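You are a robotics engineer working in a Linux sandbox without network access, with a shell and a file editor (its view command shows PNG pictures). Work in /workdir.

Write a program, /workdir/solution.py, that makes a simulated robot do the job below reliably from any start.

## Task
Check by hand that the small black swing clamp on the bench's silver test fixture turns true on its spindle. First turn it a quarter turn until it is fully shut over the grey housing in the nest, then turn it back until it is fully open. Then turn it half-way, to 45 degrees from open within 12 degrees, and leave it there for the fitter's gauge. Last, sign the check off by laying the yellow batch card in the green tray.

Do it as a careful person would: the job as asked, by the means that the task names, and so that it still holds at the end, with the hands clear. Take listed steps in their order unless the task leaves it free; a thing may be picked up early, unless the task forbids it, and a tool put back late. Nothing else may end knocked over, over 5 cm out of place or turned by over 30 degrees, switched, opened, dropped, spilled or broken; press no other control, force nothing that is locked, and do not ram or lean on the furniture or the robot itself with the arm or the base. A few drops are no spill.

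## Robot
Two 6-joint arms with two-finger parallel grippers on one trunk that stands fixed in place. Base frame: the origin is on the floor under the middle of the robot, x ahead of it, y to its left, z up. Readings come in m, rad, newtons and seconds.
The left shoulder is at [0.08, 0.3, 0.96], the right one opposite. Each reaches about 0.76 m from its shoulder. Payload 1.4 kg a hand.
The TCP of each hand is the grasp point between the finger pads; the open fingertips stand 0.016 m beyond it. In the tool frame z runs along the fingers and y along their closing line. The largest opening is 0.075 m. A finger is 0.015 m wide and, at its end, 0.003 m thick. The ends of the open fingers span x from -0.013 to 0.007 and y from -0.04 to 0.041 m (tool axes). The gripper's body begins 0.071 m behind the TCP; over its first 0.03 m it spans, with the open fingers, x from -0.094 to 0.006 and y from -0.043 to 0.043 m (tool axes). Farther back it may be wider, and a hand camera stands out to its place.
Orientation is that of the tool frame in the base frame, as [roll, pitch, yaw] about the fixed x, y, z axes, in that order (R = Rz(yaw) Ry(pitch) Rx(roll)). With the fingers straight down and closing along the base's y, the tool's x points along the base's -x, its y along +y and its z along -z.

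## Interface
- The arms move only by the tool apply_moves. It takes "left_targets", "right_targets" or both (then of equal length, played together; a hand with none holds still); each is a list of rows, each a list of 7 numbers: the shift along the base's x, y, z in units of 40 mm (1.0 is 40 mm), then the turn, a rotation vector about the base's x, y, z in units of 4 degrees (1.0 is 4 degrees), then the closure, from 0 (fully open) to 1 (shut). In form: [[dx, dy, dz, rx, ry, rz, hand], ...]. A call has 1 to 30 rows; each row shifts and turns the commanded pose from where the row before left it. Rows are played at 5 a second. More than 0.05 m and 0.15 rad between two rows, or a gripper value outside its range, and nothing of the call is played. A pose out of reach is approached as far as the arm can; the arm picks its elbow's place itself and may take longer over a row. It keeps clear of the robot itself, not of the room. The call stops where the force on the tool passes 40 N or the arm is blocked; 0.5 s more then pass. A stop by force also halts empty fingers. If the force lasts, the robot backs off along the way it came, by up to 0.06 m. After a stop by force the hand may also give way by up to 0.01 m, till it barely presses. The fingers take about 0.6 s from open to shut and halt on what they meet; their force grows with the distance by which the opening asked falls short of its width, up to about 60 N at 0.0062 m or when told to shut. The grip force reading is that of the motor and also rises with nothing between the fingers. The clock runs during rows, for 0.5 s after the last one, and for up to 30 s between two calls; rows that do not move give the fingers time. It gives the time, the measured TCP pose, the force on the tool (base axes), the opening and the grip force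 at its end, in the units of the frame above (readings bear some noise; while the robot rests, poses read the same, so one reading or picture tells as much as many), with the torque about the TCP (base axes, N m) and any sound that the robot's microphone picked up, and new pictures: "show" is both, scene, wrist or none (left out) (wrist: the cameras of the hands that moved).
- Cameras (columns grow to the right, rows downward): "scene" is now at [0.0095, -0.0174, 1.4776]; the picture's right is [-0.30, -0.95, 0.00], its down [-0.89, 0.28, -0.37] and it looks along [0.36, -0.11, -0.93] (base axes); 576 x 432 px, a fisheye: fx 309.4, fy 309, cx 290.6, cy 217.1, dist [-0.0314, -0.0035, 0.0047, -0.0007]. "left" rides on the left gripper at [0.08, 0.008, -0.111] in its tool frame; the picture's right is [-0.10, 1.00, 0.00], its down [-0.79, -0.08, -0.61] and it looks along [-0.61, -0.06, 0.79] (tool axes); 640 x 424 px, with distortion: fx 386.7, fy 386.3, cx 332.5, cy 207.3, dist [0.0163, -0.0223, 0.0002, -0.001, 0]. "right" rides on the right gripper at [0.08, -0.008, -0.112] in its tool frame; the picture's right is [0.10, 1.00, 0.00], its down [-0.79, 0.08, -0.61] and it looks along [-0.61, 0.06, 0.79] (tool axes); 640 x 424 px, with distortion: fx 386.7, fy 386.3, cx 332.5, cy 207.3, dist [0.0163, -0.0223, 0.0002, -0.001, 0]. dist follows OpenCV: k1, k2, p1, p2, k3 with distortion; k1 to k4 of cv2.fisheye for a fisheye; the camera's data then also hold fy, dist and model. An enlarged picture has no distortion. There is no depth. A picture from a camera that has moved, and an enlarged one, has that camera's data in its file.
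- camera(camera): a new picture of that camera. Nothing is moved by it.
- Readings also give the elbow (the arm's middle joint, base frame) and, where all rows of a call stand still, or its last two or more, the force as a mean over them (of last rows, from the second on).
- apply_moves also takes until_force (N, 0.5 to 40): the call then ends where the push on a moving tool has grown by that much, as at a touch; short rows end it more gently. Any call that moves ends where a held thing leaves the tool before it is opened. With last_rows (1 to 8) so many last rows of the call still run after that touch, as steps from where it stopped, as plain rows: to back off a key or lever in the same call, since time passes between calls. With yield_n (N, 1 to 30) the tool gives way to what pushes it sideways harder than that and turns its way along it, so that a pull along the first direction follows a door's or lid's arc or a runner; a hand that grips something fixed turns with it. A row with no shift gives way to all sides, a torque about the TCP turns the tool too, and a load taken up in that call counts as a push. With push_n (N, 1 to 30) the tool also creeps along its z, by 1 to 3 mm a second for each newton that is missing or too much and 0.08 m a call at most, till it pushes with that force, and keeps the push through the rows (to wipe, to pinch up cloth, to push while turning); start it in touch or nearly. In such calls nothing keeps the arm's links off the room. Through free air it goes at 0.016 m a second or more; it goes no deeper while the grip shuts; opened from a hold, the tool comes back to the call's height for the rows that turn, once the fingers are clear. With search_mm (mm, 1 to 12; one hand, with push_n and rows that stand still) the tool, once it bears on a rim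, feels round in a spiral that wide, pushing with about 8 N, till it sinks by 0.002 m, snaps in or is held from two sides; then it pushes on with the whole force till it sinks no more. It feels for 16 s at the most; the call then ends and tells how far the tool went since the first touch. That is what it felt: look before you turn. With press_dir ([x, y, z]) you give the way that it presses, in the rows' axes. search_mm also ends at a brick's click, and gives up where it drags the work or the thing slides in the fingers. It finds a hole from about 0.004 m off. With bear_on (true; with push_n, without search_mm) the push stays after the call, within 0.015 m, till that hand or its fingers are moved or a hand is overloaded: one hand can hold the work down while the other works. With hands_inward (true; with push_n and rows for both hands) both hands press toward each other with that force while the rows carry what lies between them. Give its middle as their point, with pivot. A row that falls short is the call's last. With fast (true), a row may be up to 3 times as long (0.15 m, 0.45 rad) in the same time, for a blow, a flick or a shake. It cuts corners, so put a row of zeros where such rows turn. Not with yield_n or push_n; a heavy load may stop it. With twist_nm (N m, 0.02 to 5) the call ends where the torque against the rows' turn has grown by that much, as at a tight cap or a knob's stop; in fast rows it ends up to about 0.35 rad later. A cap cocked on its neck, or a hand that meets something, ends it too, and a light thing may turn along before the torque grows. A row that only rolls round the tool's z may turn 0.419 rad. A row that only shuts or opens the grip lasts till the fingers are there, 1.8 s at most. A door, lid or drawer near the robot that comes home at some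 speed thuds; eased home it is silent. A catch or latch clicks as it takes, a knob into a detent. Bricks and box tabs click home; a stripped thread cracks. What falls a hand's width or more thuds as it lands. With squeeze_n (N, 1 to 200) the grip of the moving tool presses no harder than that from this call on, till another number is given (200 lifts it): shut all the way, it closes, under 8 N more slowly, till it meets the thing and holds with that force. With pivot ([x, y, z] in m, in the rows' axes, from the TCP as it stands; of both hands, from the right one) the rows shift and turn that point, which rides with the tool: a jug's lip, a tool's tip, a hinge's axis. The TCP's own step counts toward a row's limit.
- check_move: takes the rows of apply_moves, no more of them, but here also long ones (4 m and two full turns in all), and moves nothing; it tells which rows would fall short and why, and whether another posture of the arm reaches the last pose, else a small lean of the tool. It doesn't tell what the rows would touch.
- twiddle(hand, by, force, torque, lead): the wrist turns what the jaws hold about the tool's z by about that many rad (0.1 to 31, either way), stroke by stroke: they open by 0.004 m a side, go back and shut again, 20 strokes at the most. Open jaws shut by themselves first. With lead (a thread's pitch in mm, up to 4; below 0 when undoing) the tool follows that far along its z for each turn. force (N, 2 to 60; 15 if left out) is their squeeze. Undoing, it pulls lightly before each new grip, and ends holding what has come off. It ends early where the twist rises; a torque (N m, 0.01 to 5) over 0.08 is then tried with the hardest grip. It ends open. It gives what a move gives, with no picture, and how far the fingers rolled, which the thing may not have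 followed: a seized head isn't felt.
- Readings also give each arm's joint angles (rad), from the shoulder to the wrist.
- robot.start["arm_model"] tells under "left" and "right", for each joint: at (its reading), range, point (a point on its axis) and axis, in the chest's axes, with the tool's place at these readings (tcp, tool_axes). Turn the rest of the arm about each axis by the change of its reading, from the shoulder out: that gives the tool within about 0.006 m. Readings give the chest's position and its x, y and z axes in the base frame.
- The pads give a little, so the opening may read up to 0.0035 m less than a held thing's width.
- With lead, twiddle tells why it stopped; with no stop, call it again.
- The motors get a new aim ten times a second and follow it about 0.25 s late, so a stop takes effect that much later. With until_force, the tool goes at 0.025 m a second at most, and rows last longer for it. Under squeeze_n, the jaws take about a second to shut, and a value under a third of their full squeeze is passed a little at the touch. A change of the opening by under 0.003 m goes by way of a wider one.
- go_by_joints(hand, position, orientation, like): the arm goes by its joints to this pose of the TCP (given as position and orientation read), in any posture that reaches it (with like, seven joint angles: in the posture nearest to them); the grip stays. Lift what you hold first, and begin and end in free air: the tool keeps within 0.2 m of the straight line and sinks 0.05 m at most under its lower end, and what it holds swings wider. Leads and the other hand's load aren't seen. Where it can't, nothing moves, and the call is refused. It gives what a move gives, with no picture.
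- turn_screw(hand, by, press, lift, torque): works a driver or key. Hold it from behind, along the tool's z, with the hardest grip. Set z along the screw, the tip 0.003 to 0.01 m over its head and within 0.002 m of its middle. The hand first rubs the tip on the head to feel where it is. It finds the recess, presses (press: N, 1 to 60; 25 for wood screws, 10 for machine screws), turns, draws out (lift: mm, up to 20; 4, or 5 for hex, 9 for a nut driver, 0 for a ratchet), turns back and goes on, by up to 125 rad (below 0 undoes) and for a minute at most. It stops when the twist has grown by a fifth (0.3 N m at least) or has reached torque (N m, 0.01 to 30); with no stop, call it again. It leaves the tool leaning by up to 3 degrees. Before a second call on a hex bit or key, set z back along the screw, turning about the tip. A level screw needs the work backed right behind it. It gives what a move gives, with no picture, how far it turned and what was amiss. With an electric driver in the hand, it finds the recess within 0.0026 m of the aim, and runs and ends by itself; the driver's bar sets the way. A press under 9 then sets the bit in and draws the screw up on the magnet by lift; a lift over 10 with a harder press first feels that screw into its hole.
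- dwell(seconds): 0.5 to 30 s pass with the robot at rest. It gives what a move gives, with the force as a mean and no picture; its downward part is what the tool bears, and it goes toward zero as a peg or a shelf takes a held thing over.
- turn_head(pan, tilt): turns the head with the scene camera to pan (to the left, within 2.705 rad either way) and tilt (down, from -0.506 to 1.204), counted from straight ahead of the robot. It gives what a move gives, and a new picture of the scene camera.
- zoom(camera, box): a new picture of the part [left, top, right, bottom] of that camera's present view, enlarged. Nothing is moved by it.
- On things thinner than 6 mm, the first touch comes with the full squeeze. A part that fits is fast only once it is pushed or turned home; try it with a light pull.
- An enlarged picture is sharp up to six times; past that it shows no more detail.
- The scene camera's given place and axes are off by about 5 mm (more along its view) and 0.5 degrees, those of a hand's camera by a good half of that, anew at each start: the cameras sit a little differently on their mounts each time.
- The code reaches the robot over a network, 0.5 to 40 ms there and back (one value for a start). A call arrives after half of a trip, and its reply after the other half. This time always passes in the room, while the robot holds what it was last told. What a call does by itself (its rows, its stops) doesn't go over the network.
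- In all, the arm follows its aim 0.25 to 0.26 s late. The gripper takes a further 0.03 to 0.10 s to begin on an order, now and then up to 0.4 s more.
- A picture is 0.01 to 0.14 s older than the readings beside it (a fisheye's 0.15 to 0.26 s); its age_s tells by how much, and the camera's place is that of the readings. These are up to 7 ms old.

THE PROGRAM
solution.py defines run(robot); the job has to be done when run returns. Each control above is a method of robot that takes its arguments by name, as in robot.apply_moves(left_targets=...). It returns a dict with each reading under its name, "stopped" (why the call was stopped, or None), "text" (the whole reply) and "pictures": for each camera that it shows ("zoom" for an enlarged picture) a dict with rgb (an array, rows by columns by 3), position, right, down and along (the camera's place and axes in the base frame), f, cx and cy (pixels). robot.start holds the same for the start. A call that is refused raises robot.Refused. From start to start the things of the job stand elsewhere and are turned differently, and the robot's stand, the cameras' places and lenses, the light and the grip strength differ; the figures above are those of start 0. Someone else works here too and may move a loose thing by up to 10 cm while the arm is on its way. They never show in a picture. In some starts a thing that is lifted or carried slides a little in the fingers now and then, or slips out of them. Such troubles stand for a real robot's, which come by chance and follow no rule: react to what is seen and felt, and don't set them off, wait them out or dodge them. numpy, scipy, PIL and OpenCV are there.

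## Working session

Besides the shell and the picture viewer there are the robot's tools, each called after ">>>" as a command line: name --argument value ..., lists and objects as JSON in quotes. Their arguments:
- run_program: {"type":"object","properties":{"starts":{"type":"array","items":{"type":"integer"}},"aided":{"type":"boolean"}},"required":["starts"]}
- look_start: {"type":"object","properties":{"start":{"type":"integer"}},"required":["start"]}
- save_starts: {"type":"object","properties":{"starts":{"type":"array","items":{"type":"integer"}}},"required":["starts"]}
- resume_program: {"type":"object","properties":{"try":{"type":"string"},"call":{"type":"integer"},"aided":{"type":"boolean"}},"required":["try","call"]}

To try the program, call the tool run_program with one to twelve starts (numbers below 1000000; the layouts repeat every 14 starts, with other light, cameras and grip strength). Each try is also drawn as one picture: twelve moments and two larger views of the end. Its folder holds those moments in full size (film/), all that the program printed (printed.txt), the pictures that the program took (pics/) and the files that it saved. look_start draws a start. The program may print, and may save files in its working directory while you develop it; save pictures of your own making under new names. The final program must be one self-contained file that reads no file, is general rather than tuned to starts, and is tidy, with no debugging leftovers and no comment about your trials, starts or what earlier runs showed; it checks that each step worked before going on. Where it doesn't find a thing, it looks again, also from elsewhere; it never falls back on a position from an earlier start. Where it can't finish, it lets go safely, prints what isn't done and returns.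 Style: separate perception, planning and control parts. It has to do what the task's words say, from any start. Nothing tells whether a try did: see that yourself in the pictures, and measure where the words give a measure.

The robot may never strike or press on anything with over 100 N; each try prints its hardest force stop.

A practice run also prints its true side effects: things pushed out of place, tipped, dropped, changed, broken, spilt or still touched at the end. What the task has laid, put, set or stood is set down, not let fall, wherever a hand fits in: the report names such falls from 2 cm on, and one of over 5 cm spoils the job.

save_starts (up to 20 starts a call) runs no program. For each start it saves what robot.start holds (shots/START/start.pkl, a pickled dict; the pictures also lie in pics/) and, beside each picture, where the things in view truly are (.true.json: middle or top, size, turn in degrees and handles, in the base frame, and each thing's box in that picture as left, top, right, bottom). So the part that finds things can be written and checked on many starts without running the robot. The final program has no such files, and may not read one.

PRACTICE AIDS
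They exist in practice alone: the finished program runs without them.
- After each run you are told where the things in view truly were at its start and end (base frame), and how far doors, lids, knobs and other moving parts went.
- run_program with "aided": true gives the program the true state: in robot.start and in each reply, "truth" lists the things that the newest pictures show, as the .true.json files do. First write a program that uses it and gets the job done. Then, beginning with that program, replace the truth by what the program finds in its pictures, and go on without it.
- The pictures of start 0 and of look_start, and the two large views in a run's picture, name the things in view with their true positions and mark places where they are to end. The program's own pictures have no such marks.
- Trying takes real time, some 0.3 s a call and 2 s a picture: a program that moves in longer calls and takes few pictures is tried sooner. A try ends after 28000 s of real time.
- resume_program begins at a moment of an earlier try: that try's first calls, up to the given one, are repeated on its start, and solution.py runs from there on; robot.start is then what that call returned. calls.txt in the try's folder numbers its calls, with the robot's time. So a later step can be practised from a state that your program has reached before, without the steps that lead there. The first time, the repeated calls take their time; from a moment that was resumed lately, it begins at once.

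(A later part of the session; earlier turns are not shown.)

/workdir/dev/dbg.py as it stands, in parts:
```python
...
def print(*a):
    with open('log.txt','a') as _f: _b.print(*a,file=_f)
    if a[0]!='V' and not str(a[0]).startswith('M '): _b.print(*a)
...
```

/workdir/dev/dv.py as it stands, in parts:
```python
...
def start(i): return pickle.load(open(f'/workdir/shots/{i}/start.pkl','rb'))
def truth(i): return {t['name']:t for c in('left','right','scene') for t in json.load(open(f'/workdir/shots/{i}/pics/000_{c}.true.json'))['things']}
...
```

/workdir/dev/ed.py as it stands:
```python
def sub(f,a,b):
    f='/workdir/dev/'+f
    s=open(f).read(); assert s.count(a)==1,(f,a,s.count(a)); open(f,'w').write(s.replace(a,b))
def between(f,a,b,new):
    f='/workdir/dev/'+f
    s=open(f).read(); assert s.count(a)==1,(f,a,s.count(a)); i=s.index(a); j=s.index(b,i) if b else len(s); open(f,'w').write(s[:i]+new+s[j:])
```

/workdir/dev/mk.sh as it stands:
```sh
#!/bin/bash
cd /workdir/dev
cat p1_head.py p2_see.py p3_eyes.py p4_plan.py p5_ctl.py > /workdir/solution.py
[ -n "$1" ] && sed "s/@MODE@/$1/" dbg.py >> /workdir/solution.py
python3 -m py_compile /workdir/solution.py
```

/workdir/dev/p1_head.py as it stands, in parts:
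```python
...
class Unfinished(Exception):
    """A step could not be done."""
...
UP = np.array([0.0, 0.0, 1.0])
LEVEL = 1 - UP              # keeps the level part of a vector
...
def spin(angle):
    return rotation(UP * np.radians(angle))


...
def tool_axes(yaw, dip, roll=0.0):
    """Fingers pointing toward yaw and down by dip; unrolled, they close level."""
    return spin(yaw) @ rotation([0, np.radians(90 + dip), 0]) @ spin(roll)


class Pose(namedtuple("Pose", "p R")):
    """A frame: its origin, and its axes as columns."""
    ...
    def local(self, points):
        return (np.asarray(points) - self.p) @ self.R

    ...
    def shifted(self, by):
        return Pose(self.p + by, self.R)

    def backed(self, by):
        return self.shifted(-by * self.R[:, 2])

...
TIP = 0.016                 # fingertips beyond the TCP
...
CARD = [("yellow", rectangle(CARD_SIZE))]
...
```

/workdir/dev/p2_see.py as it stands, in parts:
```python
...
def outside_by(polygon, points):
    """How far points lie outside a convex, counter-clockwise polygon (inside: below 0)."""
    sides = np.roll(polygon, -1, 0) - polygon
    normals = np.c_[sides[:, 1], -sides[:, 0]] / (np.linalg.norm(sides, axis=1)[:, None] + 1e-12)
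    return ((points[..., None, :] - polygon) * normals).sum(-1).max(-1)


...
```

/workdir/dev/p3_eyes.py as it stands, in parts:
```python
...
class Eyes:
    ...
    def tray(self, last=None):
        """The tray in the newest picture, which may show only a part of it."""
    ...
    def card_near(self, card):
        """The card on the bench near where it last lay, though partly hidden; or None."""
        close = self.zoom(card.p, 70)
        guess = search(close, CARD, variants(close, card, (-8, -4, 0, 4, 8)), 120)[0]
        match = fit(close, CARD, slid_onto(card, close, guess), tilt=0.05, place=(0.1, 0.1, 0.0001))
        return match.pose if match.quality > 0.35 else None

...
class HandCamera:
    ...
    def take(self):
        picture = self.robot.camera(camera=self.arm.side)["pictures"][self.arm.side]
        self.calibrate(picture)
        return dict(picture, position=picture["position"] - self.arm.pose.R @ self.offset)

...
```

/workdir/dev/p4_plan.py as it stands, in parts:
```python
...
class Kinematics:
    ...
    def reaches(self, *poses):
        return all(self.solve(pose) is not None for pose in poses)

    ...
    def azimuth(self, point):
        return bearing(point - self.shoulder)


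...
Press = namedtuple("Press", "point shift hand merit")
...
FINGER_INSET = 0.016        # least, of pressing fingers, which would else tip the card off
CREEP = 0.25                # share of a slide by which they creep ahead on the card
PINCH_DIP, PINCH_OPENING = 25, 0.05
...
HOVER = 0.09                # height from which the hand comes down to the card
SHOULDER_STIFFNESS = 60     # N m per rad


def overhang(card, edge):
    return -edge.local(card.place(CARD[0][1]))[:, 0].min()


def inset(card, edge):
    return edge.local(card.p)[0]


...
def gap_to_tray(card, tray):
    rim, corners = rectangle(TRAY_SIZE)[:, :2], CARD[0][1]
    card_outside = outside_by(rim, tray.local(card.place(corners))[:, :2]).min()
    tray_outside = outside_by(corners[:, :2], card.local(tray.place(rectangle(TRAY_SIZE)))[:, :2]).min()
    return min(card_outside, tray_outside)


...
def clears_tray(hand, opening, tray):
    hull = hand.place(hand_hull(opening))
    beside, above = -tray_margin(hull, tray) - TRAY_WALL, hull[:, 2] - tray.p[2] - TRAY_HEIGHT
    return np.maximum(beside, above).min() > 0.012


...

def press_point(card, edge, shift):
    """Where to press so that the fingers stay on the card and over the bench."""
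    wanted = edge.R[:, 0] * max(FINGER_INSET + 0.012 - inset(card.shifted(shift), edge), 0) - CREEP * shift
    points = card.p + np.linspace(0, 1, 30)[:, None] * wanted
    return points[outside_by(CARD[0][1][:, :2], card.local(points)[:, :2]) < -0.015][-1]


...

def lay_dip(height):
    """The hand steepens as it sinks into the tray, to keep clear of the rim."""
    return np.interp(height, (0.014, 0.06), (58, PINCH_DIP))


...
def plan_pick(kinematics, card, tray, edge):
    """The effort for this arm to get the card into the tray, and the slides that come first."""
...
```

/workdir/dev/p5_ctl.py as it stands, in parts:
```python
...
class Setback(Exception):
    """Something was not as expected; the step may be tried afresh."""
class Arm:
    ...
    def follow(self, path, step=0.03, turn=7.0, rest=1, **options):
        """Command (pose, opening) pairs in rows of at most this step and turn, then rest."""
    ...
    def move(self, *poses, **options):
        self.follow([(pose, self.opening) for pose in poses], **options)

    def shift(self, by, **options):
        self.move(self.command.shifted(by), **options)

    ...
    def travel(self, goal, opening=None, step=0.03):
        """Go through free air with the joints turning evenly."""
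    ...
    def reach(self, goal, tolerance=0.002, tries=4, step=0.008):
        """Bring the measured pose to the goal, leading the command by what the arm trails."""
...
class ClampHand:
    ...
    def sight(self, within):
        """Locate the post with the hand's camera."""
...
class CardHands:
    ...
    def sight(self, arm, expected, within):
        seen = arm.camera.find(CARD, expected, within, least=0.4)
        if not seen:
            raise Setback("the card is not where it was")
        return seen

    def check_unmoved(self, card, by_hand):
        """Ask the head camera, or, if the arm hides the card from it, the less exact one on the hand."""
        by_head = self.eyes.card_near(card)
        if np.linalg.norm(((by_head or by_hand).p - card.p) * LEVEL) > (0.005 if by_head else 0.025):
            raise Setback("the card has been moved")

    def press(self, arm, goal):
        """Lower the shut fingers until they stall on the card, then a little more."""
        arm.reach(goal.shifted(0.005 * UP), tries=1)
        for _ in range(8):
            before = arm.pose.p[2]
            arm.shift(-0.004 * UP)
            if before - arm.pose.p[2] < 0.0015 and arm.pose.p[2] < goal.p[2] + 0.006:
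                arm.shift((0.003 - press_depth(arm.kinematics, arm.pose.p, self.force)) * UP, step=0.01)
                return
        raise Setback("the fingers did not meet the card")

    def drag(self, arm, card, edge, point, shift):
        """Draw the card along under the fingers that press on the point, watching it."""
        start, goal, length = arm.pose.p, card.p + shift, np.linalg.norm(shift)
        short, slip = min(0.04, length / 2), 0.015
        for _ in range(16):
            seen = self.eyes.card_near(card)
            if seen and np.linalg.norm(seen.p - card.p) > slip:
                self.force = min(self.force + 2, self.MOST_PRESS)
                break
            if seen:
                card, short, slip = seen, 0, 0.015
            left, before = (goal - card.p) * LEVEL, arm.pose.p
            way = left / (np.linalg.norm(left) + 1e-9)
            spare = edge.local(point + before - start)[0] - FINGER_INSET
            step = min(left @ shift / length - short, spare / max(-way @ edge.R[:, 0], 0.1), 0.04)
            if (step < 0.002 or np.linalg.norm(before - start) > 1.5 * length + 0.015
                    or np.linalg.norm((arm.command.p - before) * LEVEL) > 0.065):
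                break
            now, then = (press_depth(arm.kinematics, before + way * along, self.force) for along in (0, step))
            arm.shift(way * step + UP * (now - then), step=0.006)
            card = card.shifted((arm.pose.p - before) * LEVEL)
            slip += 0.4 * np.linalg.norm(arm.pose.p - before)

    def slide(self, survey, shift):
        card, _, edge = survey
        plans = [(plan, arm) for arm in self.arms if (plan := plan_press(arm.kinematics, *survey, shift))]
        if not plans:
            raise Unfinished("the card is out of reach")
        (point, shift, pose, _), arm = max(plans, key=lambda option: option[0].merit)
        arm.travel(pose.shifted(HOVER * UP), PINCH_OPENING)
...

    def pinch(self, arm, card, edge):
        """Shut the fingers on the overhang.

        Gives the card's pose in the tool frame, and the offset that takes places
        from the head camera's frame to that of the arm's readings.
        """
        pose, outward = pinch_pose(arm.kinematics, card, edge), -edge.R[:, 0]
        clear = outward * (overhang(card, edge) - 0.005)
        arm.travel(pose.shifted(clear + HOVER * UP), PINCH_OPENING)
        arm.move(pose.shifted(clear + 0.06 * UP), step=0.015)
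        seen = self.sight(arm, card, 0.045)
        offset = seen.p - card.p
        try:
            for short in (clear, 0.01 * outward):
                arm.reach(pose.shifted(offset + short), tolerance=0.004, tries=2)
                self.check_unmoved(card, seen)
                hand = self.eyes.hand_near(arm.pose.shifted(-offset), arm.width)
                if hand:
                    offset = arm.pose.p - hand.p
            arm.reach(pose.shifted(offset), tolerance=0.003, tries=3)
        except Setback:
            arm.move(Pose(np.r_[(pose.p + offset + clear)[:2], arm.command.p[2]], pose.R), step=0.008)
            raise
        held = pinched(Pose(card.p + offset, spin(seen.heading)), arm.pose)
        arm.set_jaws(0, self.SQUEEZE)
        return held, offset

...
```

```bash
cat > /tmp/e.py <<'E'
from ed import *
sub('p4_plan.py','''SHOULDER_STIFFNESS = 60     # N m per rad
''','''SHOULDER_STIFFNESS = 60     # N m per rad
OUTWARD_GIVE = 0.5          # of a pressing hand, as a share of what it gives upward
''')
between('p4_plan.py','def press_point(','def lay_dip(','''def press_point(card, edge, shift, creep):
    """Where to press so that the fingers stay on the card and over the bench."""
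    wanted = edge.R[:, 0] * max(FINGER_INSET + 0.012 - inset(card.shifted(shift), edge), 0) - creep * shift
    points = card.p + np.linspace(0, 1, 30)[:, None] * wanted
    return points[outside_by(CARD[0][1][:, :2], card.local(points)[:, :2]) < -0.015][-1]


def plan_press(kinematics, card, tray, edge, shift):
    """The steepest hand that can press on the card and slide it by the shift, or by a part of it; or None."""
    # A card at the end of the arm's reach is drawn a short way from its middle or its near side.
    for share, creep in ((1, CREEP), (0.5, CREEP), (0.25, CREEP), (0.2, 0), (0.15, -2 * CREEP)):
        part = share * shift
        point = press_point(card, edge, part, creep)
        for aside, dip in product((0, 20, -20, 40, -40), range(75, 44, -5)):
            hand = Pose(point, tool_axes(kinematics.azimuth(point + part / 2) + aside, dip)).backed(TIP)
            if (all(clears_tray(hand.shifted(t * part), 0, tray) for t in np.linspace(0, 1, 10))
                    and kinematics.reaches(*(hand.shifted(along + height * UP)
                                             for along in (0, part) for height in (-0.02, HOVER)))):
                return Press(point, part, hand, share * (dip - abs(aside) / 4))
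    return None


def press_depth(kinematics, point, force):
    """How far below a surface to aim for this force; the arm gives more the farther it reaches."""
    return force * max(np.linalg.norm((point - kinematics.shoulder) * LEVEL), 0.39) ** 2 / SHOULDER_STIFFNESS


def press_lead(kinematics, point, depth):
    """The aim, from the point, that presses by this depth and keeps the fingers from sliding outward."""
    return -depth * (UP + OUTWARD_GIVE * spin(kinematics.azimuth(point))[:, 0])


''')
between('p5_ctl.py','    def press(self, arm, goal):','    def pinch(self, arm','''    def press(self, arm, goal):
        """Lower the shut fingers until they stall on the card, then press; where they met it."""
        arm.reach(goal.shifted(0.005 * UP), tries=1)
        for _ in range(8):
            before = arm.pose.p[2]
            arm.shift(-0.004 * UP)
            touch = arm.pose.p
            if before - touch[2] < 0.0015 and touch[2] < goal.p[2] + 0.006:
                depth = press_depth(arm.kinematics, touch, self.force) - 0.003
                arm.shift(press_lead(arm.kinematics, touch, depth), step=0.01)
                return touch
        raise Setback("the fingers did not meet the card")

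    def drag(self, arm, card, edge, plan, touch):
        """Draw the card along under the pressing fingers, watching it."""
        goal, length = card.p + plan.shift, np.linalg.norm(plan.shift)
        short, slip, before = min(0.04, length / 2), 0.015, touch
        for _ in range(16):
            card = card.shifted((arm.pose.p - before) * LEVEL)
            slip += 0.4 * np.linalg.norm(arm.pose.p - before)
            seen = self.eyes.card_near(card)
            if seen and np.linalg.norm(seen.p - card.p) > slip:
                self.force = min(self.force + 2, self.MOST_PRESS)
                break
            if seen:
                card, short, slip = seen, 0, 0.015
            left, before = (goal - card.p) * LEVEL, arm.pose.p
            way = left / (np.linalg.norm(left) + 1e-9)
            spare = edge.local(plan.point + before - touch)[0] - FINGER_INSET
            step = min(left @ plan.shift / length - short, spare / max(-way @ edge.R[:, 0], 0.1), 0.04)
            if (step < 0.002 or np.linalg.norm(before - touch) > 1.5 * length + 0.015
                    or np.linalg.norm((arm.command.p - before) * LEVEL) > 0.065):
                break
            now, then = (press_depth(arm.kinematics, before + way * along, self.force) for along in (0, step))
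            arm.shift(way * step + UP * (now - then), step=0.006)

    def lift_off(self, arm):
        """Take the strain out of the arm first, or it would spring ahead as it lifts."""
        hand = Pose(arm.pose.p, arm.command.R)
        lead = press_lead(arm.kinematics, hand.p, max(hand.p[2] - arm.command.p[2], 0))
        arm.move(hand.shifted(lead), hand, hand.shifted(0.045 * UP), step=0.006)

    def slide(self, survey, shift):
        card, _, edge = survey
        plans = [(plan, arm) for arm in self.arms if (plan := plan_press(arm.kinematics, *survey, shift))]
        if not plans:
            raise Unfinished("the card is out of reach")
        plan, arm = max(plans, key=lambda option: option[0].merit)
        arm.travel(plan.hand.shifted(HOVER * UP), PINCH_OPENING)
        arm.camera.take()
        arm.follow([(plan.hand.shifted(0.05 * UP), 0)], step=0.015, rest=4, squeeze_n=self.SQUEEZE)
        seen = self.sight(arm, card, 0.05)
        try:
            arm.reach(plan.hand.shifted(seen.p - card.p + 0.018 * UP), tries=1)
            seen = self.sight(arm, seen, 0.02)
            self.check_unmoved(card, seen)
            touch = self.press(arm, plan.hand.shifted(seen.p - card.p))
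            self.drag(arm, card, edge, plan, touch)
        finally:
            self.lift_off(arm)

''')
E
cd /workdir/dev; PYTHONPATH=. python3 /tmp/e.py; ./mk.sh card
cat > t28.py <<'E'
from dv import *
from multiprocessing import Pool
def job(n):
    rng=np.random.default_rng(n); i=n%14
    s=start(i); t=truth(i); K={k:Kinematics(s,k) for k in('left','right')}
    c=t['batch card']; tr=t['green pass tray']
    edge=Pose(np.array([.32,0,.88]),np.eye(3))
    while True:
        a=rng.uniform(0,2*np.pi); d=rng.uniform(.05,.1)*np.array([np.cos(a),np.sin(a),0]); which=rng.random()<.8
        card=Pose(np.array(c['centre'])+d*which,spin(c['yaw'])); tray=Pose(np.r_[tr['centre'][:2],.88]+d*(1-which),spin(tr['yaw']))
        if gap_to_tray(card,tray)>0.003 and overhang(card,edge)<0.02 and tray.p[0]>.37: break
    c0=card
    for step in range(6):
        r=[(*plan_pick(K[k],card,tray,edge),k) for k in K]
        e,sl,k=min(r,key=lambda a:a[0])
        if sl is None: return n,i,'NOPLAN',step,np.round(c0.p[:2],3),round(c0.heading),np.round(tray.p[:2],3),round(tray.heading),round(gap_to_tray(c0,tray),3)
        if not sl: return n,i,'ok',step
        pp=[p for k in K if (p:=plan_press(K[k],card,tray,edge,sl[0]))]
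        if not pp: return n,i,'NOPRESS',step,np.round(c0.p[:2],3),round(c0.heading),np.round(tray.p[:2],3),round(tray.heading),np.round(sl,2).tolist()
        card=card.shifted(max(pp,key=lambda p:p.merit).shift)
    return n,i,'LOOP'
with Pool(4) as P: R=P.map(job,range(int(sys.argv[1])))
from collections import Counter
print(Counter((r[2],r[3]) for r in R))
for r in R:
    if r[2]!='ok': print(*r)
E
nproc; time python3 t28.py 280
```

```text
2
Counter({('ok', 1): 268, ('ok', 2): 11, ('NOPLAN', 0): 1})
265 13 NOPLAN 0 [0.444 0.173] 128 [ 0.38 -0.04] -90 0.01
real	6m59.416s
user	12m45.610s
sys	1m1.079s
```

>>> run_program --starts '[114,16,4,49,35,68]' --aided true

```text
start 114: the program ran to its end; ended at 153 s after 99 calls; force stops 0; side effects: none; picture: runs/036_start114/film.png
truly, at the start (base frame, m): test fixture clamp middle [0.738, 0.187, 1.064], turned to 0.0 degrees (shut 90.0, open 0.0); batch card middle [0.534, -0.011, 0.88], turned -122.0 degrees; green pass tray middle [0.447, -0.331, 0.902], turned -22.0 degrees; terminal block middle [0.65, 0.276, 0.893], turned -87.0 degrees; terminal block middle [0.645, 0.186, 0.893], turned -114.0 degrees; switch housing middle [0.648, 0.5, 0.892], turned -87.0 degrees
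truly, at the end (base frame, m): test fixture clamp middle [0.738, 0.187, 1.064], turned to 0.0 degrees (shut 90.0, open 0.0); batch card middle [0.469, -0.344, 0.884], turned -162.0 degrees; green pass tray middle [0.448, -0.331, 0.902], turned -22.0 degrees; switch housing middle [0.648, 0.5, 0.892], turned -87.0 degrees
truly, parts that move: test fixture clamp turns from 90 (shut) to 0 (open) degrees: 0 at the start, 0 to 0 on the way, 0 at the end; test fixture tilting table turns from 0 (shut) to 65 (open) degrees: 0 at the start, 0 to 0 on the way, 0 at the end; press ram slides from -1 (shut) to 52 (open) mm: -0 at the start, -0 to -0 on the way, -0 at the end; test button slides from 0 (shut) to 4 (open) mm: -0 at the start, -0 to -0 on the way, -0 at the end; top drawer slides from 0 (shut) to 420 (open) mm: 0 at the start, 0 to 0 on the way, 0 at the end; test fixture clamp pad slides from 0 (shut) to 3 (open) mm: -0 at the start, -0 to -0 on the way, -0 at the end; test fixture clamp spindle slides from 0 (shut) to 8 (open) mm: 0 at the start, 0 to 0 on the way, 0 at the end
The card lies in the tray.
Done.

start 16: the program ran to its end; ended at 153 s after 104 calls; force stops 0; side effects: none; picture: runs/036_start16/film.png
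truly, at the start (base frame, m): test fixture clamp middle [0.738, 0.187, 1.064], turned to 0.0 degrees (shut 90.0, open 0.0); batch card middle [0.534, -0.011, 0.88], turned -122.0 degrees; green pass tray middle [0.447, -0.331, 0.902], turned -22.0 degrees; terminal block middle [0.65, 0.276, 0.893], turned -87.0 degrees; terminal block middle [0.645, 0.186, 0.893], turned -114.0 degrees; switch housing middle [0.648, 0.5, 0.892], turned -87.0 degrees
truly, at the end (base frame, m): test fixture clamp middle [0.738, 0.187, 1.064], turned to 0.0 degrees (shut 90.0, open 0.0); batch card middle [0.456, -0.367, 0.884], turned -161.0 degrees; green pass tray middle [0.456, -0.359, 0.902], turned -23.0 degrees; switch housing middle [0.648, 0.5, 0.892], turned -87.0 degrees
truly, parts that move: test fixture clamp turns from 90 (shut) to 0 (open) degrees: 0 at the start, 0 to 0 on the way, 0 at the end; top drawer slides from 0 (shut) to 420 (open) mm: 0 at the start, 0 to 0 on the way, 0 at the end; test fixture tilting table turns from 0 (shut) to 65 (open) degrees: 0 at the start, 0 to 0 on the way, 0 at the end; test fixture clamp pad slides from 0 (shut) to 3 (open) mm: -0 at the start, -0 to -0 on the way, -0 at the end; test button slides from 0 (shut) to 4 (open) mm: -0 at the start, -0 to -0 on the way, -0 at the end; station button slides from 0 (shut) to 4 (open) mm: -0 at the start, -0 to -0 on the way, -0 at the end; middle drawer slides from 0 (shut) to 420 (open) mm: 0 at the start, 0 to 0 on the way, 0 at the end
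The card lies in the tray.
Done.

start 4: the program ran to its end; ended at 126 s after 82 calls; force stops 0; side effects: none; picture: runs/036_start4/film.png
truly, at the start (base frame, m): test fixture clamp middle [0.738, 0.287, 1.064], turned to 0.0 degrees (shut 90.0, open 0.0); batch card middle [0.533, 0.107, 0.88], turned -44.0 degrees; green pass tray middle [0.461, -0.198, 0.902], turned -179.0 degrees; top drawer middle [0.552, -0.405, 0.676], slid to 0.0 (shut 0.0, open 0.42); terminal block middle [0.645, 0.284, 0.893], turned -114.0 degrees; terminal block middle [0.65, 0.374, 0.893], turned -87.0 degrees; terminal block middle [0.67, 0.008, 0.905], turned -90.0 degrees; switch housing middle [0.682, -0.158, 0.896], turned -87.0 degrees; terminal block middle [0.669, -0.137, 0.905], turned -87.0 degrees
truly, at the end (base frame, m): test fixture clamp middle [0.738, 0.287, 1.064], turned to 0.0 degrees (shut 90.0, open 0.0); batch card middle [0.45, -0.208, 0.884], turned -88.0 degrees; green pass tray middle [0.46, -0.197, 0.902], turned -179.0 degrees
truly, parts that move: test fixture clamp turns from 90 (shut) to 0 (open) degrees: 0 at the start, 0 to 0 on the way, 0 at the end; top drawer slides from 0 (shut) to 420 (open) mm: 0 at the start, 0 to 0 on the way, 0 at the end; test fixture tilting table turns from 0 (shut) to 65 (open) degrees: 0 at the start, 0 to 0 on the way, 0 at the end; station button slides from 0 (shut) to 4 (open) mm: -0 at the start, -0 to -0 on the way, -0 at the end; index button slides from 0 (shut) to 4 (open) mm: -0 at the start, -0 to -0 on the way, -0 at the end; test button slides from 0 (shut) to 4 (open) mm: -0 at the start, -0 to -0 on the way, -0 at the end
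The card lies in the tray.
Done.

start 49: the program ran to its end; ended at 122 s after 76 calls; force stops 0; side effects: none; picture: runs/036_start49/film.png
truly, at the start (base frame, m): test fixture clamp middle [0.738, 0.287, 1.064], turned to 0.0 degrees (shut 90.0, open 0.0); batch card middle [0.531, 0.128, 0.88], turned 179.0 degrees; green pass tray middle [0.435, -0.174, 0.902], turned -77.0 degrees; top drawer middle [0.552, -0.405, 0.676], slid to 0.0 (shut 0.0, open 0.42); terminal block middle [0.645, 0.334, 0.893], turned -114.0 degrees; terminal block middle [0.65, 0.424, 0.893], turned -87.0 degrees; terminal block middle [0.67, 0.058, 0.905], turned -90.0 degrees; switch housing middle [0.682, 0.036, 0.896], turned -90.0 degrees
truly, at the end (base frame, m): test fixture clamp middle [0.738, 0.287, 1.064], turned to 0.0 degrees (shut 90.0, open 0.0); batch card middle [0.472, -0.186, 0.884], turned 114.0 degrees; green pass tray middle [0.434, -0.173, 0.902], turned -77.0 degrees; terminal block middle [0.65, 0.424, 0.893], turned -87.0 degrees; switch housing middle [0.648, 0.6, 0.892], turned -87.0 degrees
truly, parts that move: test fixture clamp turns from 90 (shut) to 0 (open) degrees: 0 at the start, 0 to 0 on the way, 0 at the end; top drawer slides from 0 (shut) to 420 (open) mm: 0 at the start, 0 to 0 on the way, 0 at the end; test fixture tilting table turns from 0 (shut) to 65 (open) degrees: 0 at the start, 0 to 0 on the way, 0 at the end; test fixture clamp pad slides from 0 (shut) to 3 (open) mm: -0 at the start, -0 to -0 on the way, -0 at the end; main switch turns from 0 (shut) to 90 (open) degrees: 90 at the start, 90 to 90 on the way, 90 at the end
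The card lies in the tray.
Done.

start 35: the program ran to its end; ended at 121 s after 76 calls; force stops 0; side effects: none; picture: runs/036_start35/film.png
truly, at the start (base frame, m): test fixture clamp middle [0.738, 0.287, 1.064], turned to 0.0 degrees (shut 90.0, open 0.0); batch card middle [0.531, 0.128, 0.88], turned 179.0 degrees; green pass tray middle [0.435, -0.174, 0.902], turned -77.0 degrees; top drawer middle [0.552, -0.405, 0.676], slid to 0.0 (shut 0.0, open 0.42); terminal block middle [0.645, 0.334, 0.893], turned -114.0 degrees; terminal block middle [0.65, 0.424, 0.893], turned -87.0 degrees; terminal block middle [0.67, 0.058, 0.905], turned -90.0 degrees; switch housing middle [0.682, 0.036, 0.896], turned -90.0 degrees
truly, at the end (base frame, m): test fixture clamp middle [0.738, 0.287, 1.064], turned to 0.0 degrees (shut 90.0, open 0.0); batch card middle [0.47, -0.19, 0.884], turned 112.0 degrees; green pass tray middle [0.435, -0.174, 0.902], turned -77.0 degrees; terminal block middle [0.65, 0.424, 0.893], turned -87.0 degrees; switch housing middle [0.648, 0.6, 0.892], turned -87.0 degrees
truly, parts that move: test fixture clamp turns from 90 (shut) to 0 (open) degrees: 0 at the start, 0 to 0 on the way, 0 at the end; top drawer slides from 0 (shut) to 420 (open) mm: 0 at the start, 0 to 0 on the way, 0 at the end; test fixture tilting table turns from 0 (shut) to 65 (open) degrees: 0 at the start, 0 to 0 on the way, 0 at the end; main switch turns from 0 (shut) to 90 (open) degrees: 90 at the start, 90 to 90 on the way, 90 at the end; test button slides from 0 (shut) to 4 (open) mm: -0 at the start, -0 to -0 on the way, -0 at the end
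The card lies in the tray.
Done.

start 68: the program ran to its end; ended at 124 s after 75 calls; force stops 0; side effects: none; picture: runs/036_start68/film.png
truly, at the start (base frame, m): test fixture clamp middle [0.738, 0.137, 1.064], turned to 0.0 degrees (shut 90.0, open 0.0); batch card middle [0.4, 0.052, 0.88], turned 59.0 degrees; green pass tray middle [0.394, -0.25, 0.902], turned -89.0 degrees; terminal block middle [0.583, 0.3, 0.893], turned -87.0 degrees; terminal block middle [0.578, 0.21, 0.893], turned -114.0 degrees; switch housing middle [0.648, 0.45, 0.892], turned -87.0 degrees
truly, at the end (base frame, m): test fixture clamp middle [0.738, 0.137, 1.064], turned to 0.0 degrees (shut 90.0, open 0.0); batch card middle [0.419, -0.281, 0.884], turned 102.0 degrees; green pass tray middle [0.394, -0.25, 0.902], turned -89.0 degrees; terminal block middle [0.583, 0.3, 0.893], turned -87.0 degrees
truly, parts that move: test fixture clamp turns from 90 (shut) to 0 (open) degrees: 0 at the start, 0 to 0 on the way, 0 at the end; test fixture tilting table turns from 0 (shut) to 65 (open) degrees: 0 at the start, 0 to 0 on the way, 0 at the end; top drawer slides from 0 (shut) to 420 (open) mm: 0 at the start, 0 to 0 on the way, 0 at the end; test fixture clamp pad slides from 0 (shut) to 3 (open) mm: -0 at the start, -0 to -0 on the way, -0 at the end; test fixture clamp spindle slides from 0 (shut) to 8 (open) mm: 0 at the start, 0 to 0 on the way, 0 at the end
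Trying again: the card is not where it was
The card lies in the tray.
Done.
```

```bash
cd /workdir/runs; grep -nE "V tray |V survey|has_moved|plan_lay|lay<|touch_down|go_over" 036_start16/log.txt | cut -c1-200 | tail -32; for d in 036_start114 036_start16 036_start49; do echo == $d; grep -E "press<|drag|lift_off" $d/log.txt | grep -v "reach<" | cut -c1-160; done
```

```text
7:V plan_lay [None [0.017, 0.056] 53.775] q [] cpu0.9
9:V plan_lay [[[0.425, -0.296, 0.935] -69.150 0.022] [-0.026, 0.053] -61.775] q [] cpu0.6
38:V tray (0.457 -0.336 0.870 h158.5 t0.2) q [0.98, 0.97, 0.99] cpu0.2
39:V survey [(0.375 -0.021 0.871 h58.8 t0.1) (0.457 -0.336 0.870 h158.5 t0.2) (0.327 -0.021 0.871 h0.0 t0.0)] q [0.98, 0.97, 0.99] cpu0.5
40:V plan_lay [None [0.017, 0.056] 54.811] q [] cpu0.8
42:V plan_lay [[[0.425, -0.296, 0.934] -69.141 0.022] [-0.026, 0.053] -62.811] q [] cpu0.6
64:V tray (0.456 -0.336 0.870 h158.6 t0.2) q [0.99, 0.98, 0.99] cpu0.2
65:V survey [(0.352 -0.024 0.872 h58.4 t0.1) (0.456 -0.336 0.870 h158.6 t0.2) (0.326 -0.024 0.872 h0.0 t0.0)] q [0.99, 0.98, 0.99] cpu0.5
66:V plan_lay [None [0.016, 0.054] 54.382] q [] cpu0.8
68:V plan_lay [[[0.429, -0.298, 0.934] -69.166 0.022] [-0.025, 0.051] -62.382] q [] cpu0.6
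90:V tray (0.464 -0.361 0.873 h157.6 t0.2) q [0.78, 0.78, 0.74, 0.78] cpu0.5
91:V plan_lay [[[0.413, -0.325, 0.93] -63.527 0.022] [-0.025, 0.039] -62.391] q [] cpu0.8
92:M 125 r go_over<carry [0.415, -0.324, 1.02] yaw-63 e [2, 1, 0] F [-3, -4, -2] Tz 0.01 w 0.0 el1.67     card [0.459, -0.345, 1.003] -175.0 30
95:V tray None q [0.38, 0.21, 0.1] cpu0.2
97:V tray_has_moved False q [] cpu0.0
98:M 127 r reach<touch_down [0.413, -0.325, 0.97] yaw-64 e [2, 2, 5] F [0, 0, 1] Tz 0.0 w 0.0 el1.82     card [0.457, -0.346, 0.953] -175.0 31
99:M 128 r touch_down<lay [0.413, -0.325, 0.965] yaw-63 e [2, 1, 6] F [1, 1, 2] Tz -0.01 w 0.0 el1.83     card [0.457, -0.347, 0.948] -175.0 31
100:M 129 r touch_down<lay [0.413, -0.325, 0.96] yaw-63 e [2, 1, 5] F [0, -1, 1] Tz 0.05 w 0.0 el1.85     card [0.457, -0.347, 0.943] -175.0 31
101:M 130 r touch_down<lay [0.412, -0.325, 0.955] yaw-64 e [2, 1, 6] F [0, 0, 2] Tz -0.01 w 0.0 el1.86     card [0.457, -0.347, 0.938] -175.0 31
102:M 131 r touch_down<lay [0.413, -0.326, 0.95] yaw-64 e [2, 1, 5] F [1, 0, 2] Tz -0.01 w 0.0 el1.87     card [0.457, -0.347, 0.932] -175.0 31
103:M 132 r touch_down<lay [0.413, -0.325, 0.945] yaw-64 e [2, 2, 6] F [0, 1, 1] Tz 0.0 w 0.0 el1.88     card [0.457, -0.347, 0.928] -175.0 31
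104:M 133 r touch_down<lay [0.413, -0.325, 0.94] yaw-64 e [2, 1, 6] F [0, 1, 2] Tz 0.0 w 0.0 el1.89     card [0.457, -0.347, 0.923] -175.0 31
105:M 134 r touch_down<lay [0.413, -0.325, 0.935] yaw-64 e [3, 1, 5] F [0, 0, 1] Tz 0.02 w 0.0 el1.90     card [0.458, -0.347, 0.918] -175.0 31
106:M 134 r touch_down<lay [0.414, -0.326, 0.931] yaw-63 e [3, 1, 6] F [0, 2, 1] Tz 0.04 w 0.0 el1.91     card [0.458, -0.347, 0.914] -176.0 30
107:M 135 r touch_down<lay [0.415, -0.326, 0.928] yaw-63 e [4, 1, 9] F [-1, 0, 2] Tz 0.07 w 0.0 el1.92     card [0.46, -0.347, 0.913] -176.0 29
108:M 136 r touch_down<lay [0.416, -0.326, 0.926] yaw-63 e [5, 0, 12] F [-1, 0, 5] Tz 0.03 w 0.0 el1.93     card [0.461, -0.348, 0.912] -176.0 28
109:M 137 r touch_down<lay [0.416, -0.326, 0.923] yaw-63 e [6, 0, 14] F [1, 3, 4] Tz 0.09 w 0.0 el1.93     card [0.462, -0.349, 0.91] -177.0 27
110:M 142 r lay<transfer [0.421, -0.343, 0.908] yaw-62 e [2, 1, 5] F [-5, 0, 1] Tz 0.02 w 0.0338 el1.81     card [0.457, -0.368, 0.884] -161.0 0
111:M 145 r lay<transfer [0.406, -0.32, 0.932] yaw-65 e [-1, -1, -5] F [0, -2, -2] Tz 0.03 w 0.0338 el1.75     card [0.456, -0.367, 0.884] -161.0 0
112:M 147 r lay<transfer [0.394, -0.295, 0.974] yaw-65 e [-1, 0, -6] F [0, -1, -2] Tz 0.03 w 0.0338 el1.62     card [0.456, -0.367, 0.884] -161.0 0
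115:V tray (0.465 -0.364 0.869 h157.6 t0.1) q [0.91, 0.91, 0.9] cpu0.2
116:V survey [(0.458 -0.367 0.887 h19.1 t0.3) (0.465 -0.364 0.869 h157.6 t0.1) None] q [0.91, 0.91, 0.9] cpu0.5
== 036_start114
M 29 l press<slide [0.556, -0.016, 0.905] yaw-38 e [4, -1, 0] F [7, -4, 2] Tz -0.03 w 0.0 el1.10     card [0.537, -0.013, 0.88] -122.0 0
M 30 l press<slide [0.555, -0.016, 0.903] yaw-37 e [17, -9, 29] F [4, -3, 5] Tz -0.02 w 0.0 el1.28     card [0.539, -0.014, 0.88] -122.0 0
M 32 l drag<slide [0.521, -0.014, 0.904] yaw-36 e [23, -9, 26] F [5, -2, 3] Tz -0.04 w 0.0 el1.50     card [0.51, -0.013, 0.88] -120.0 0
M 35 l drag<slide [0.478, -0.014, 0.904] yaw-37 e [20, -9, 22] F [6, -3, 2] Tz -0.05 w 0.0 el1.69     card [0.475, -0.013, 0.88] -119.0 0
M 37 l drag<slide [0.437, -0.013, 0.904] yaw-37 e [19, -9, 19] F [4, -1, 2] Tz -0.05 w 0.0 el1.85     card [0.444, -0.012, 0.88] -119.0 0
M 39 l drag<slide [0.396, -0.011, 0.904] yaw-37 e [17, -9, 17] F [3, 0, 2] Tz -0.06 w 0.0 el1.99     card [0.416, -0.011, 0.88] -119.0 0
M 42 l drag<slide [0.353, -0.011, 0.905] yaw-38 e [14, -10, 14] F [3, -2, 1] Tz -0.05 w 0.0 el2.10     card [0.386, -0.011, 0.88] -119.0 0
M 43 l drag<slide [0.332, -0.011, 0.905] yaw-38 e [13, -10, 13] F [4, -3, 1] Tz -0.05 w 0.0 el2.15     card [0.372, -0.01, 0.88] -119.0 0
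M 47 l lift_off<slide [0.332, -0.011, 0.943] yaw-37 e [1, 0, -7] F [0, 0, -2] Tz 0.01 w 0.0 el1.96     card [0.372, -0.01, 0.88] -119.0 0
M 72 l press<slide [0.375, -0.018, 0.902] yaw-46 e [0, 0, -2] F [7, -6, 3] Tz -0.03 w 0.0 el1.27     card [0.372, -0.01, 0.88] -119.0 0
M 73 l press<slide [0.374, -0.018, 0.901] yaw-46 e [6, -6, 15] F [4, -3, 7] Tz -0.03 w 0.0 el1.37     card [0.372, -0.01, 0.88] -119.0 0
M 75 l drag<slide [0.362, -0.02, 0.902] yaw-41 e [19, -8, 14] F [6, -3, 5] Tz -0.08 w 0.0 el1.47     card [0.363, -0.011, 0.88] -119.0 0
M 76 l drag<slide [0.346, -0.019, 0.902] yaw-42 e [18, -9, 13] F [4, -3, 4] Tz -0.07 w 0.0 el1.54     card [0.348, -0.011, 0.88] -119.0 0
M 80 l lift_off<slide [0.346, -0.02, 0.943] yaw-43 e [1, 0, -4] F [-2, 2, -2] Tz 0.06 w 0.0 el1.27     card [0.346, -0.011, 0.88] -119.0 0
== 036_start16
M 27 r press<slide [0.555, -0.01, 0.904] yaw34 e [0, -1, -7] F [7, 3, 0] Tz 0.07 w 0.0 el1.00     card [0.534, -0.011, 0.88] -122.0 0
M 28 r press<slide [0.556, -0.008, 0.904] yaw34 e [2, 1, -3] F [9, 5, 2] Tz 0.08 w 0.0 el1.00     card [0.536, -0.01, 0.88] -122.0 0
M 29 r press<slide [0.555, -0.009, 0.902] yaw33 e [13, 7, 26] F [3, 3, 6] Tz 0.02 w 0.0 el1.21     card [0.536, -0.01, 0.88] -122.0 0
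M 31 r drag<slide [0.524, -0.01, 0.902] yaw32 e [22, 8, 22] F [5, 2, 4] Tz 0.05 w 0.0 el1.44     card [0.51, -0.011, 0.88] -121.0 0
M 34 r drag<slide [0.482, -0.01, 0.902] yaw33 e [20, 8, 18] F [5, 2, 3] Tz -0.01 w 0.0 el1.64     card [0.475, -0.013, 0.88] -121.0 0
M 36 r drag<slide [0.44, -0.011, 0.902] yaw33 e [18, 8, 15] F [4, 2, 3] Tz -0.01 w 0.0 el1.79     card [0.441, -0.014, 0.88] -120.0 0
M 38 r drag<slide [0.398, -0.011, 0.902] yaw33 e [16, 7, 12] F [3, 2, 3] Tz 0.01 w 0.0 el1.94     card [0.41, -0.015, 0.88] -121.0 0
M 40 r drag<slide [0.354, -0.01, 0.901] yaw34 e [12, 7, 9] F [4, 2, 1] Tz 0.05 w 0.0 el2.05     card [0.382, -0.016, 0.88] -121.0 0
M 42 r drag<slide [0.332, -0.009, 0.901] yaw34 e [11, 6, 8] F [3, 2, 0] Tz 0.04 w 0.0 el2.10     card [0.368, -0.016, 0.88] -121.0 0
M 45 r lift_off<slide [0.332, -0.01, 0.94] yaw33 e [0, -1, -6] F [1, 1, -3] Tz -0.04 w 0.0 el1.93     card [0.368, -0.016, 0.88] -121.0 0
M 69 l press<slide [0.37, -0.024, 0.902] yaw-46 e [0, 1, -3] F [6, -6, 3] Tz 0.02 w 0.0 el1.29     card [0.368, -0.016, 0.88] -121.0 0
M 70 l press<slide [0.37, -0.024, 0.902] yaw-46 e [0, 1, 1] F [4, -4, 3] Tz -0.04 w 0.0 el1.30     card [0.368, -0.016, 0.88] -121.0 0
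M 71 l press<slide [0.369, -0.024, 0.901] yaw-46 e [5, -5, 17] F [3, -4, 8] Tz -0.01 w 0.0 el1.38     card [0.368, -0.016, 0.88] -121.0 0
M 73 l drag<slide [0.363, -0.026, 0.902] yaw-41 e [21, -7, 17] F [5, -2, 5] Tz -0.09 w 0.0 el1.47     card [0.365, -0.017, 0.88] -121.0 0
M 75 l drag<slide [0.344, -0.027, 0.902] yaw-42 e [20, -9, 16] F [5, -4, 5] Tz -0.04 w 0.0 el1.54     card [0.349, -0.018, 0.88] -122.0 0
M 76 l drag<slide [0.343, -0.026, 0.902] yaw-42 e [21, -11, 16] F [5, -3, 5] Tz -0.02 w 0.0 el1.55     card [0.348, -0.018, 0.88] -122.0 0
M 79 l lift_off<slide [0.344, -0.026, 0.944] yaw-44 e [1, 1, -3] F [-2, 3, -1] Tz 0.0 w 0.0 el1.26     card [0.346, -0.018, 0.88] -122.0 0
== 036_start49
M 32 l press<slide [0.578, 0.126, 0.905] yaw-22 e [2, 1, 12] F [-1, 1, 4] Tz -0.03 w 0.0 el1.08     card [0.533, 0.127, 0.88] 179.0 0
M 33 l press<slide [0.576, 0.126, 0.904] yaw-22 e [13, -3, 38] F [3, -1, 10] Tz -0.04 w 0.0 el1.23     card [0.533, 0.127, 0.88] 179.0 0
M 36 l drag<slide [0.559, 0.124, 0.905] yaw-20 e [36, -6, 35] F [5, 0, 4] Tz -0.05 w 0.0 el1.46     card [0.52, 0.126, 0.88] 179.0 0
M 38 l drag<slide [0.518, 0.123, 0.905] yaw-21 e [35, -7, 31] F [5, -1, 5] Tz -0.01 w 0.0 el1.68     card [0.484, 0.125, 0.88] 179.0 0
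M 40 l drag<slide [0.476, 0.123, 0.905] yaw-21 e [33, -8, 28] F [4, 0, 4] Tz 0.02 w 0.0 el1.86     card [0.446, 0.125, 0.88] 180.0 0
M 42 l drag<slide [0.434, 0.123, 0.905] yaw-21 e [31, -9, 24] F [5, 0, 5] Tz -0.04 w 0.0 el2.02     card [0.41, 0.125, 0.88] -179.0 0
M 44 l drag<slide [0.391, 0.124, 0.905] yaw-22 e [28, -11, 23] F [4, 0, 4] Tz -0.02 w 0.0 el2.16     card [0.372, 0.125, 0.88] -179.0 0
M 46 l drag<slide [0.366, 0.125, 0.905] yaw-22 e [28, -12, 23] F [4, -1, 5] Tz -0.04 w 0.0 el2.25     card [0.35, 0.126, 0.88] -178.0 0
M 47 l drag<slide [0.362, 0.126, 0.905] yaw-22 e [28, -12, 23] F [4, 0, 5] Tz -0.03 w 0.0 el2.27     card [0.347, 0.127, 0.88] -178.0 0
M 52 l lift_off<slide [0.362, 0.129, 0.944] yaw-21 e [0, 3, -6] F [0, 0, -2] Tz 0.04 w 0.0 el2.00     card [0.346, 0.128, 0.88] -178.0 0
```

```bash
cd /workdir/runs; sed -n 69,91p 036_start16/log.txt | cut -c1-170; cd ../dev; ./mk.sh; awk 'length>120' ../solution.py | wc -l; cp ../solution.py clean_037.py; wc -l ../solution.py
```

```text
V plan_pick [-0.086 []] q [] cpu0.6
M 94 r travel<pinch [0.377, -0.298, 0.983] yaw-51 e [111, -253, 14] F [-5, -3, -2] Tz 0.03 w 0.0496 el1.83     card [0.346, -0.018, 0.88] -122.0 0
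M 98 r travel<pinch [0.267, -0.043, 0.97] yaw-4 e [2, 2, 1] F [0, -1, 2] Tz 0.01 w 0.0496 el2.05     card [0.346, -0.018, 0.88] -122.0 0
M 99 r pinch<transfer [0.267, -0.044, 0.94] yaw-4 e [2, 1, 1] F [-2, 0, 2] Tz -0.02 w 0.0496 el2.13     card [0.346, -0.018, 0.88] -122.0 0
V find [(0.336 -0.012 0.867 h58.6 t3.6) [6.0, -6.3, -4.3] 0.660] q [0.9, 0.27, 0.72, 0.9] cpu1.0
M 103 r reach<pinch [0.25, -0.034, 0.875] yaw-4 e [2, 1, 2] F [1, 0, 2] Tz 0.01 w 0.0496 el2.14     card [0.346, -0.018, 0.88] -122.0 0
V card_near (0.352 -0.024 0.872 h58.5 t0.1) q [0.97] cpu0.1
V hand_near (0.262 -0.044 0.880 h-93.9 t65.0) q [0.36] cpu0.1
V miss [-4.  2.  0.]
M 105 r reach<pinch [0.277, -0.034, 0.875] yaw-4 e [0, 2, 3] F [-1, 0, 1] Tz -0.03 w 0.0496 el2.19     card [0.346, -0.018, 0.88] -122.0 0
V card_near (0.352 -0.024 0.872 h58.5 t0.1) q [0.91] cpu0.2
V hand_near (0.285 -0.042 0.880 h-94.0 t66.1) q [0.37] cpu0.1
V miss [-3.  1. -0.]
M 106 r reach<pinch [0.292, -0.038, 0.871] yaw-4 e [1, 1, -1] F [-1, 1, -2] Tz -0.06 w 0.0496 el2.21     card [0.346, -0.018, 0.88] -122.0 0
M 107 r reach<pinch [0.291, -0.039, 0.871] yaw-4 e [0, -2, -4] F [0, 0, -3] Tz -0.02 w 0.0496 el2.21     card [0.346, -0.018, 0.88] -122.0 0
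M 108 r reach<pinch [0.292, -0.036, 0.874] yaw-4 e [1, -2, -4] F [0, 1, -1] Tz 0.01 w 0.0496 el2.20     card [0.346, -0.018, 0.88] -122.0 0
M 112 r set_jaws<pinch [0.297, -0.033, 0.894] yaw-5 e [6, 1, 16] F [1, 0, 2] Tz 0.03 w 0.0004 el2.19     card [0.348, -0.018, 0.892] -121.0 14
M 115 r transfer [0.307, -0.036, 0.939] yaw-4 e [1, -1, -4] F [0, 1, -2] Tz -0.01 w 0.0 el2.12     card [0.354, -0.018, 0.927] -118.0 22
M 118 r transfer [0.36, -0.037, 1.007] yaw-4 e [-1, -3, 0] F [-2, -4, -1] Tz -0.05 w 0.0 el1.96     card [0.405, -0.02, 0.992] -118.0 23
V sees_held_card True q [] cpu0.0
V held_card (0.405 -0.023 0.993 h60.9 t24.5) q [0.88, 0.86] cpu0.3
V tray (0.464 -0.361 0.873 h157.6 t0.2) q [0.78, 0.78, 0.74, 0.78] cpu0.5
V plan_lay [[[0.413, -0.325, 0.93] -63.527 0.022] [-0.025, 0.039] -62.391] q [] cpu0.8
0
1410 ../solution.py
```

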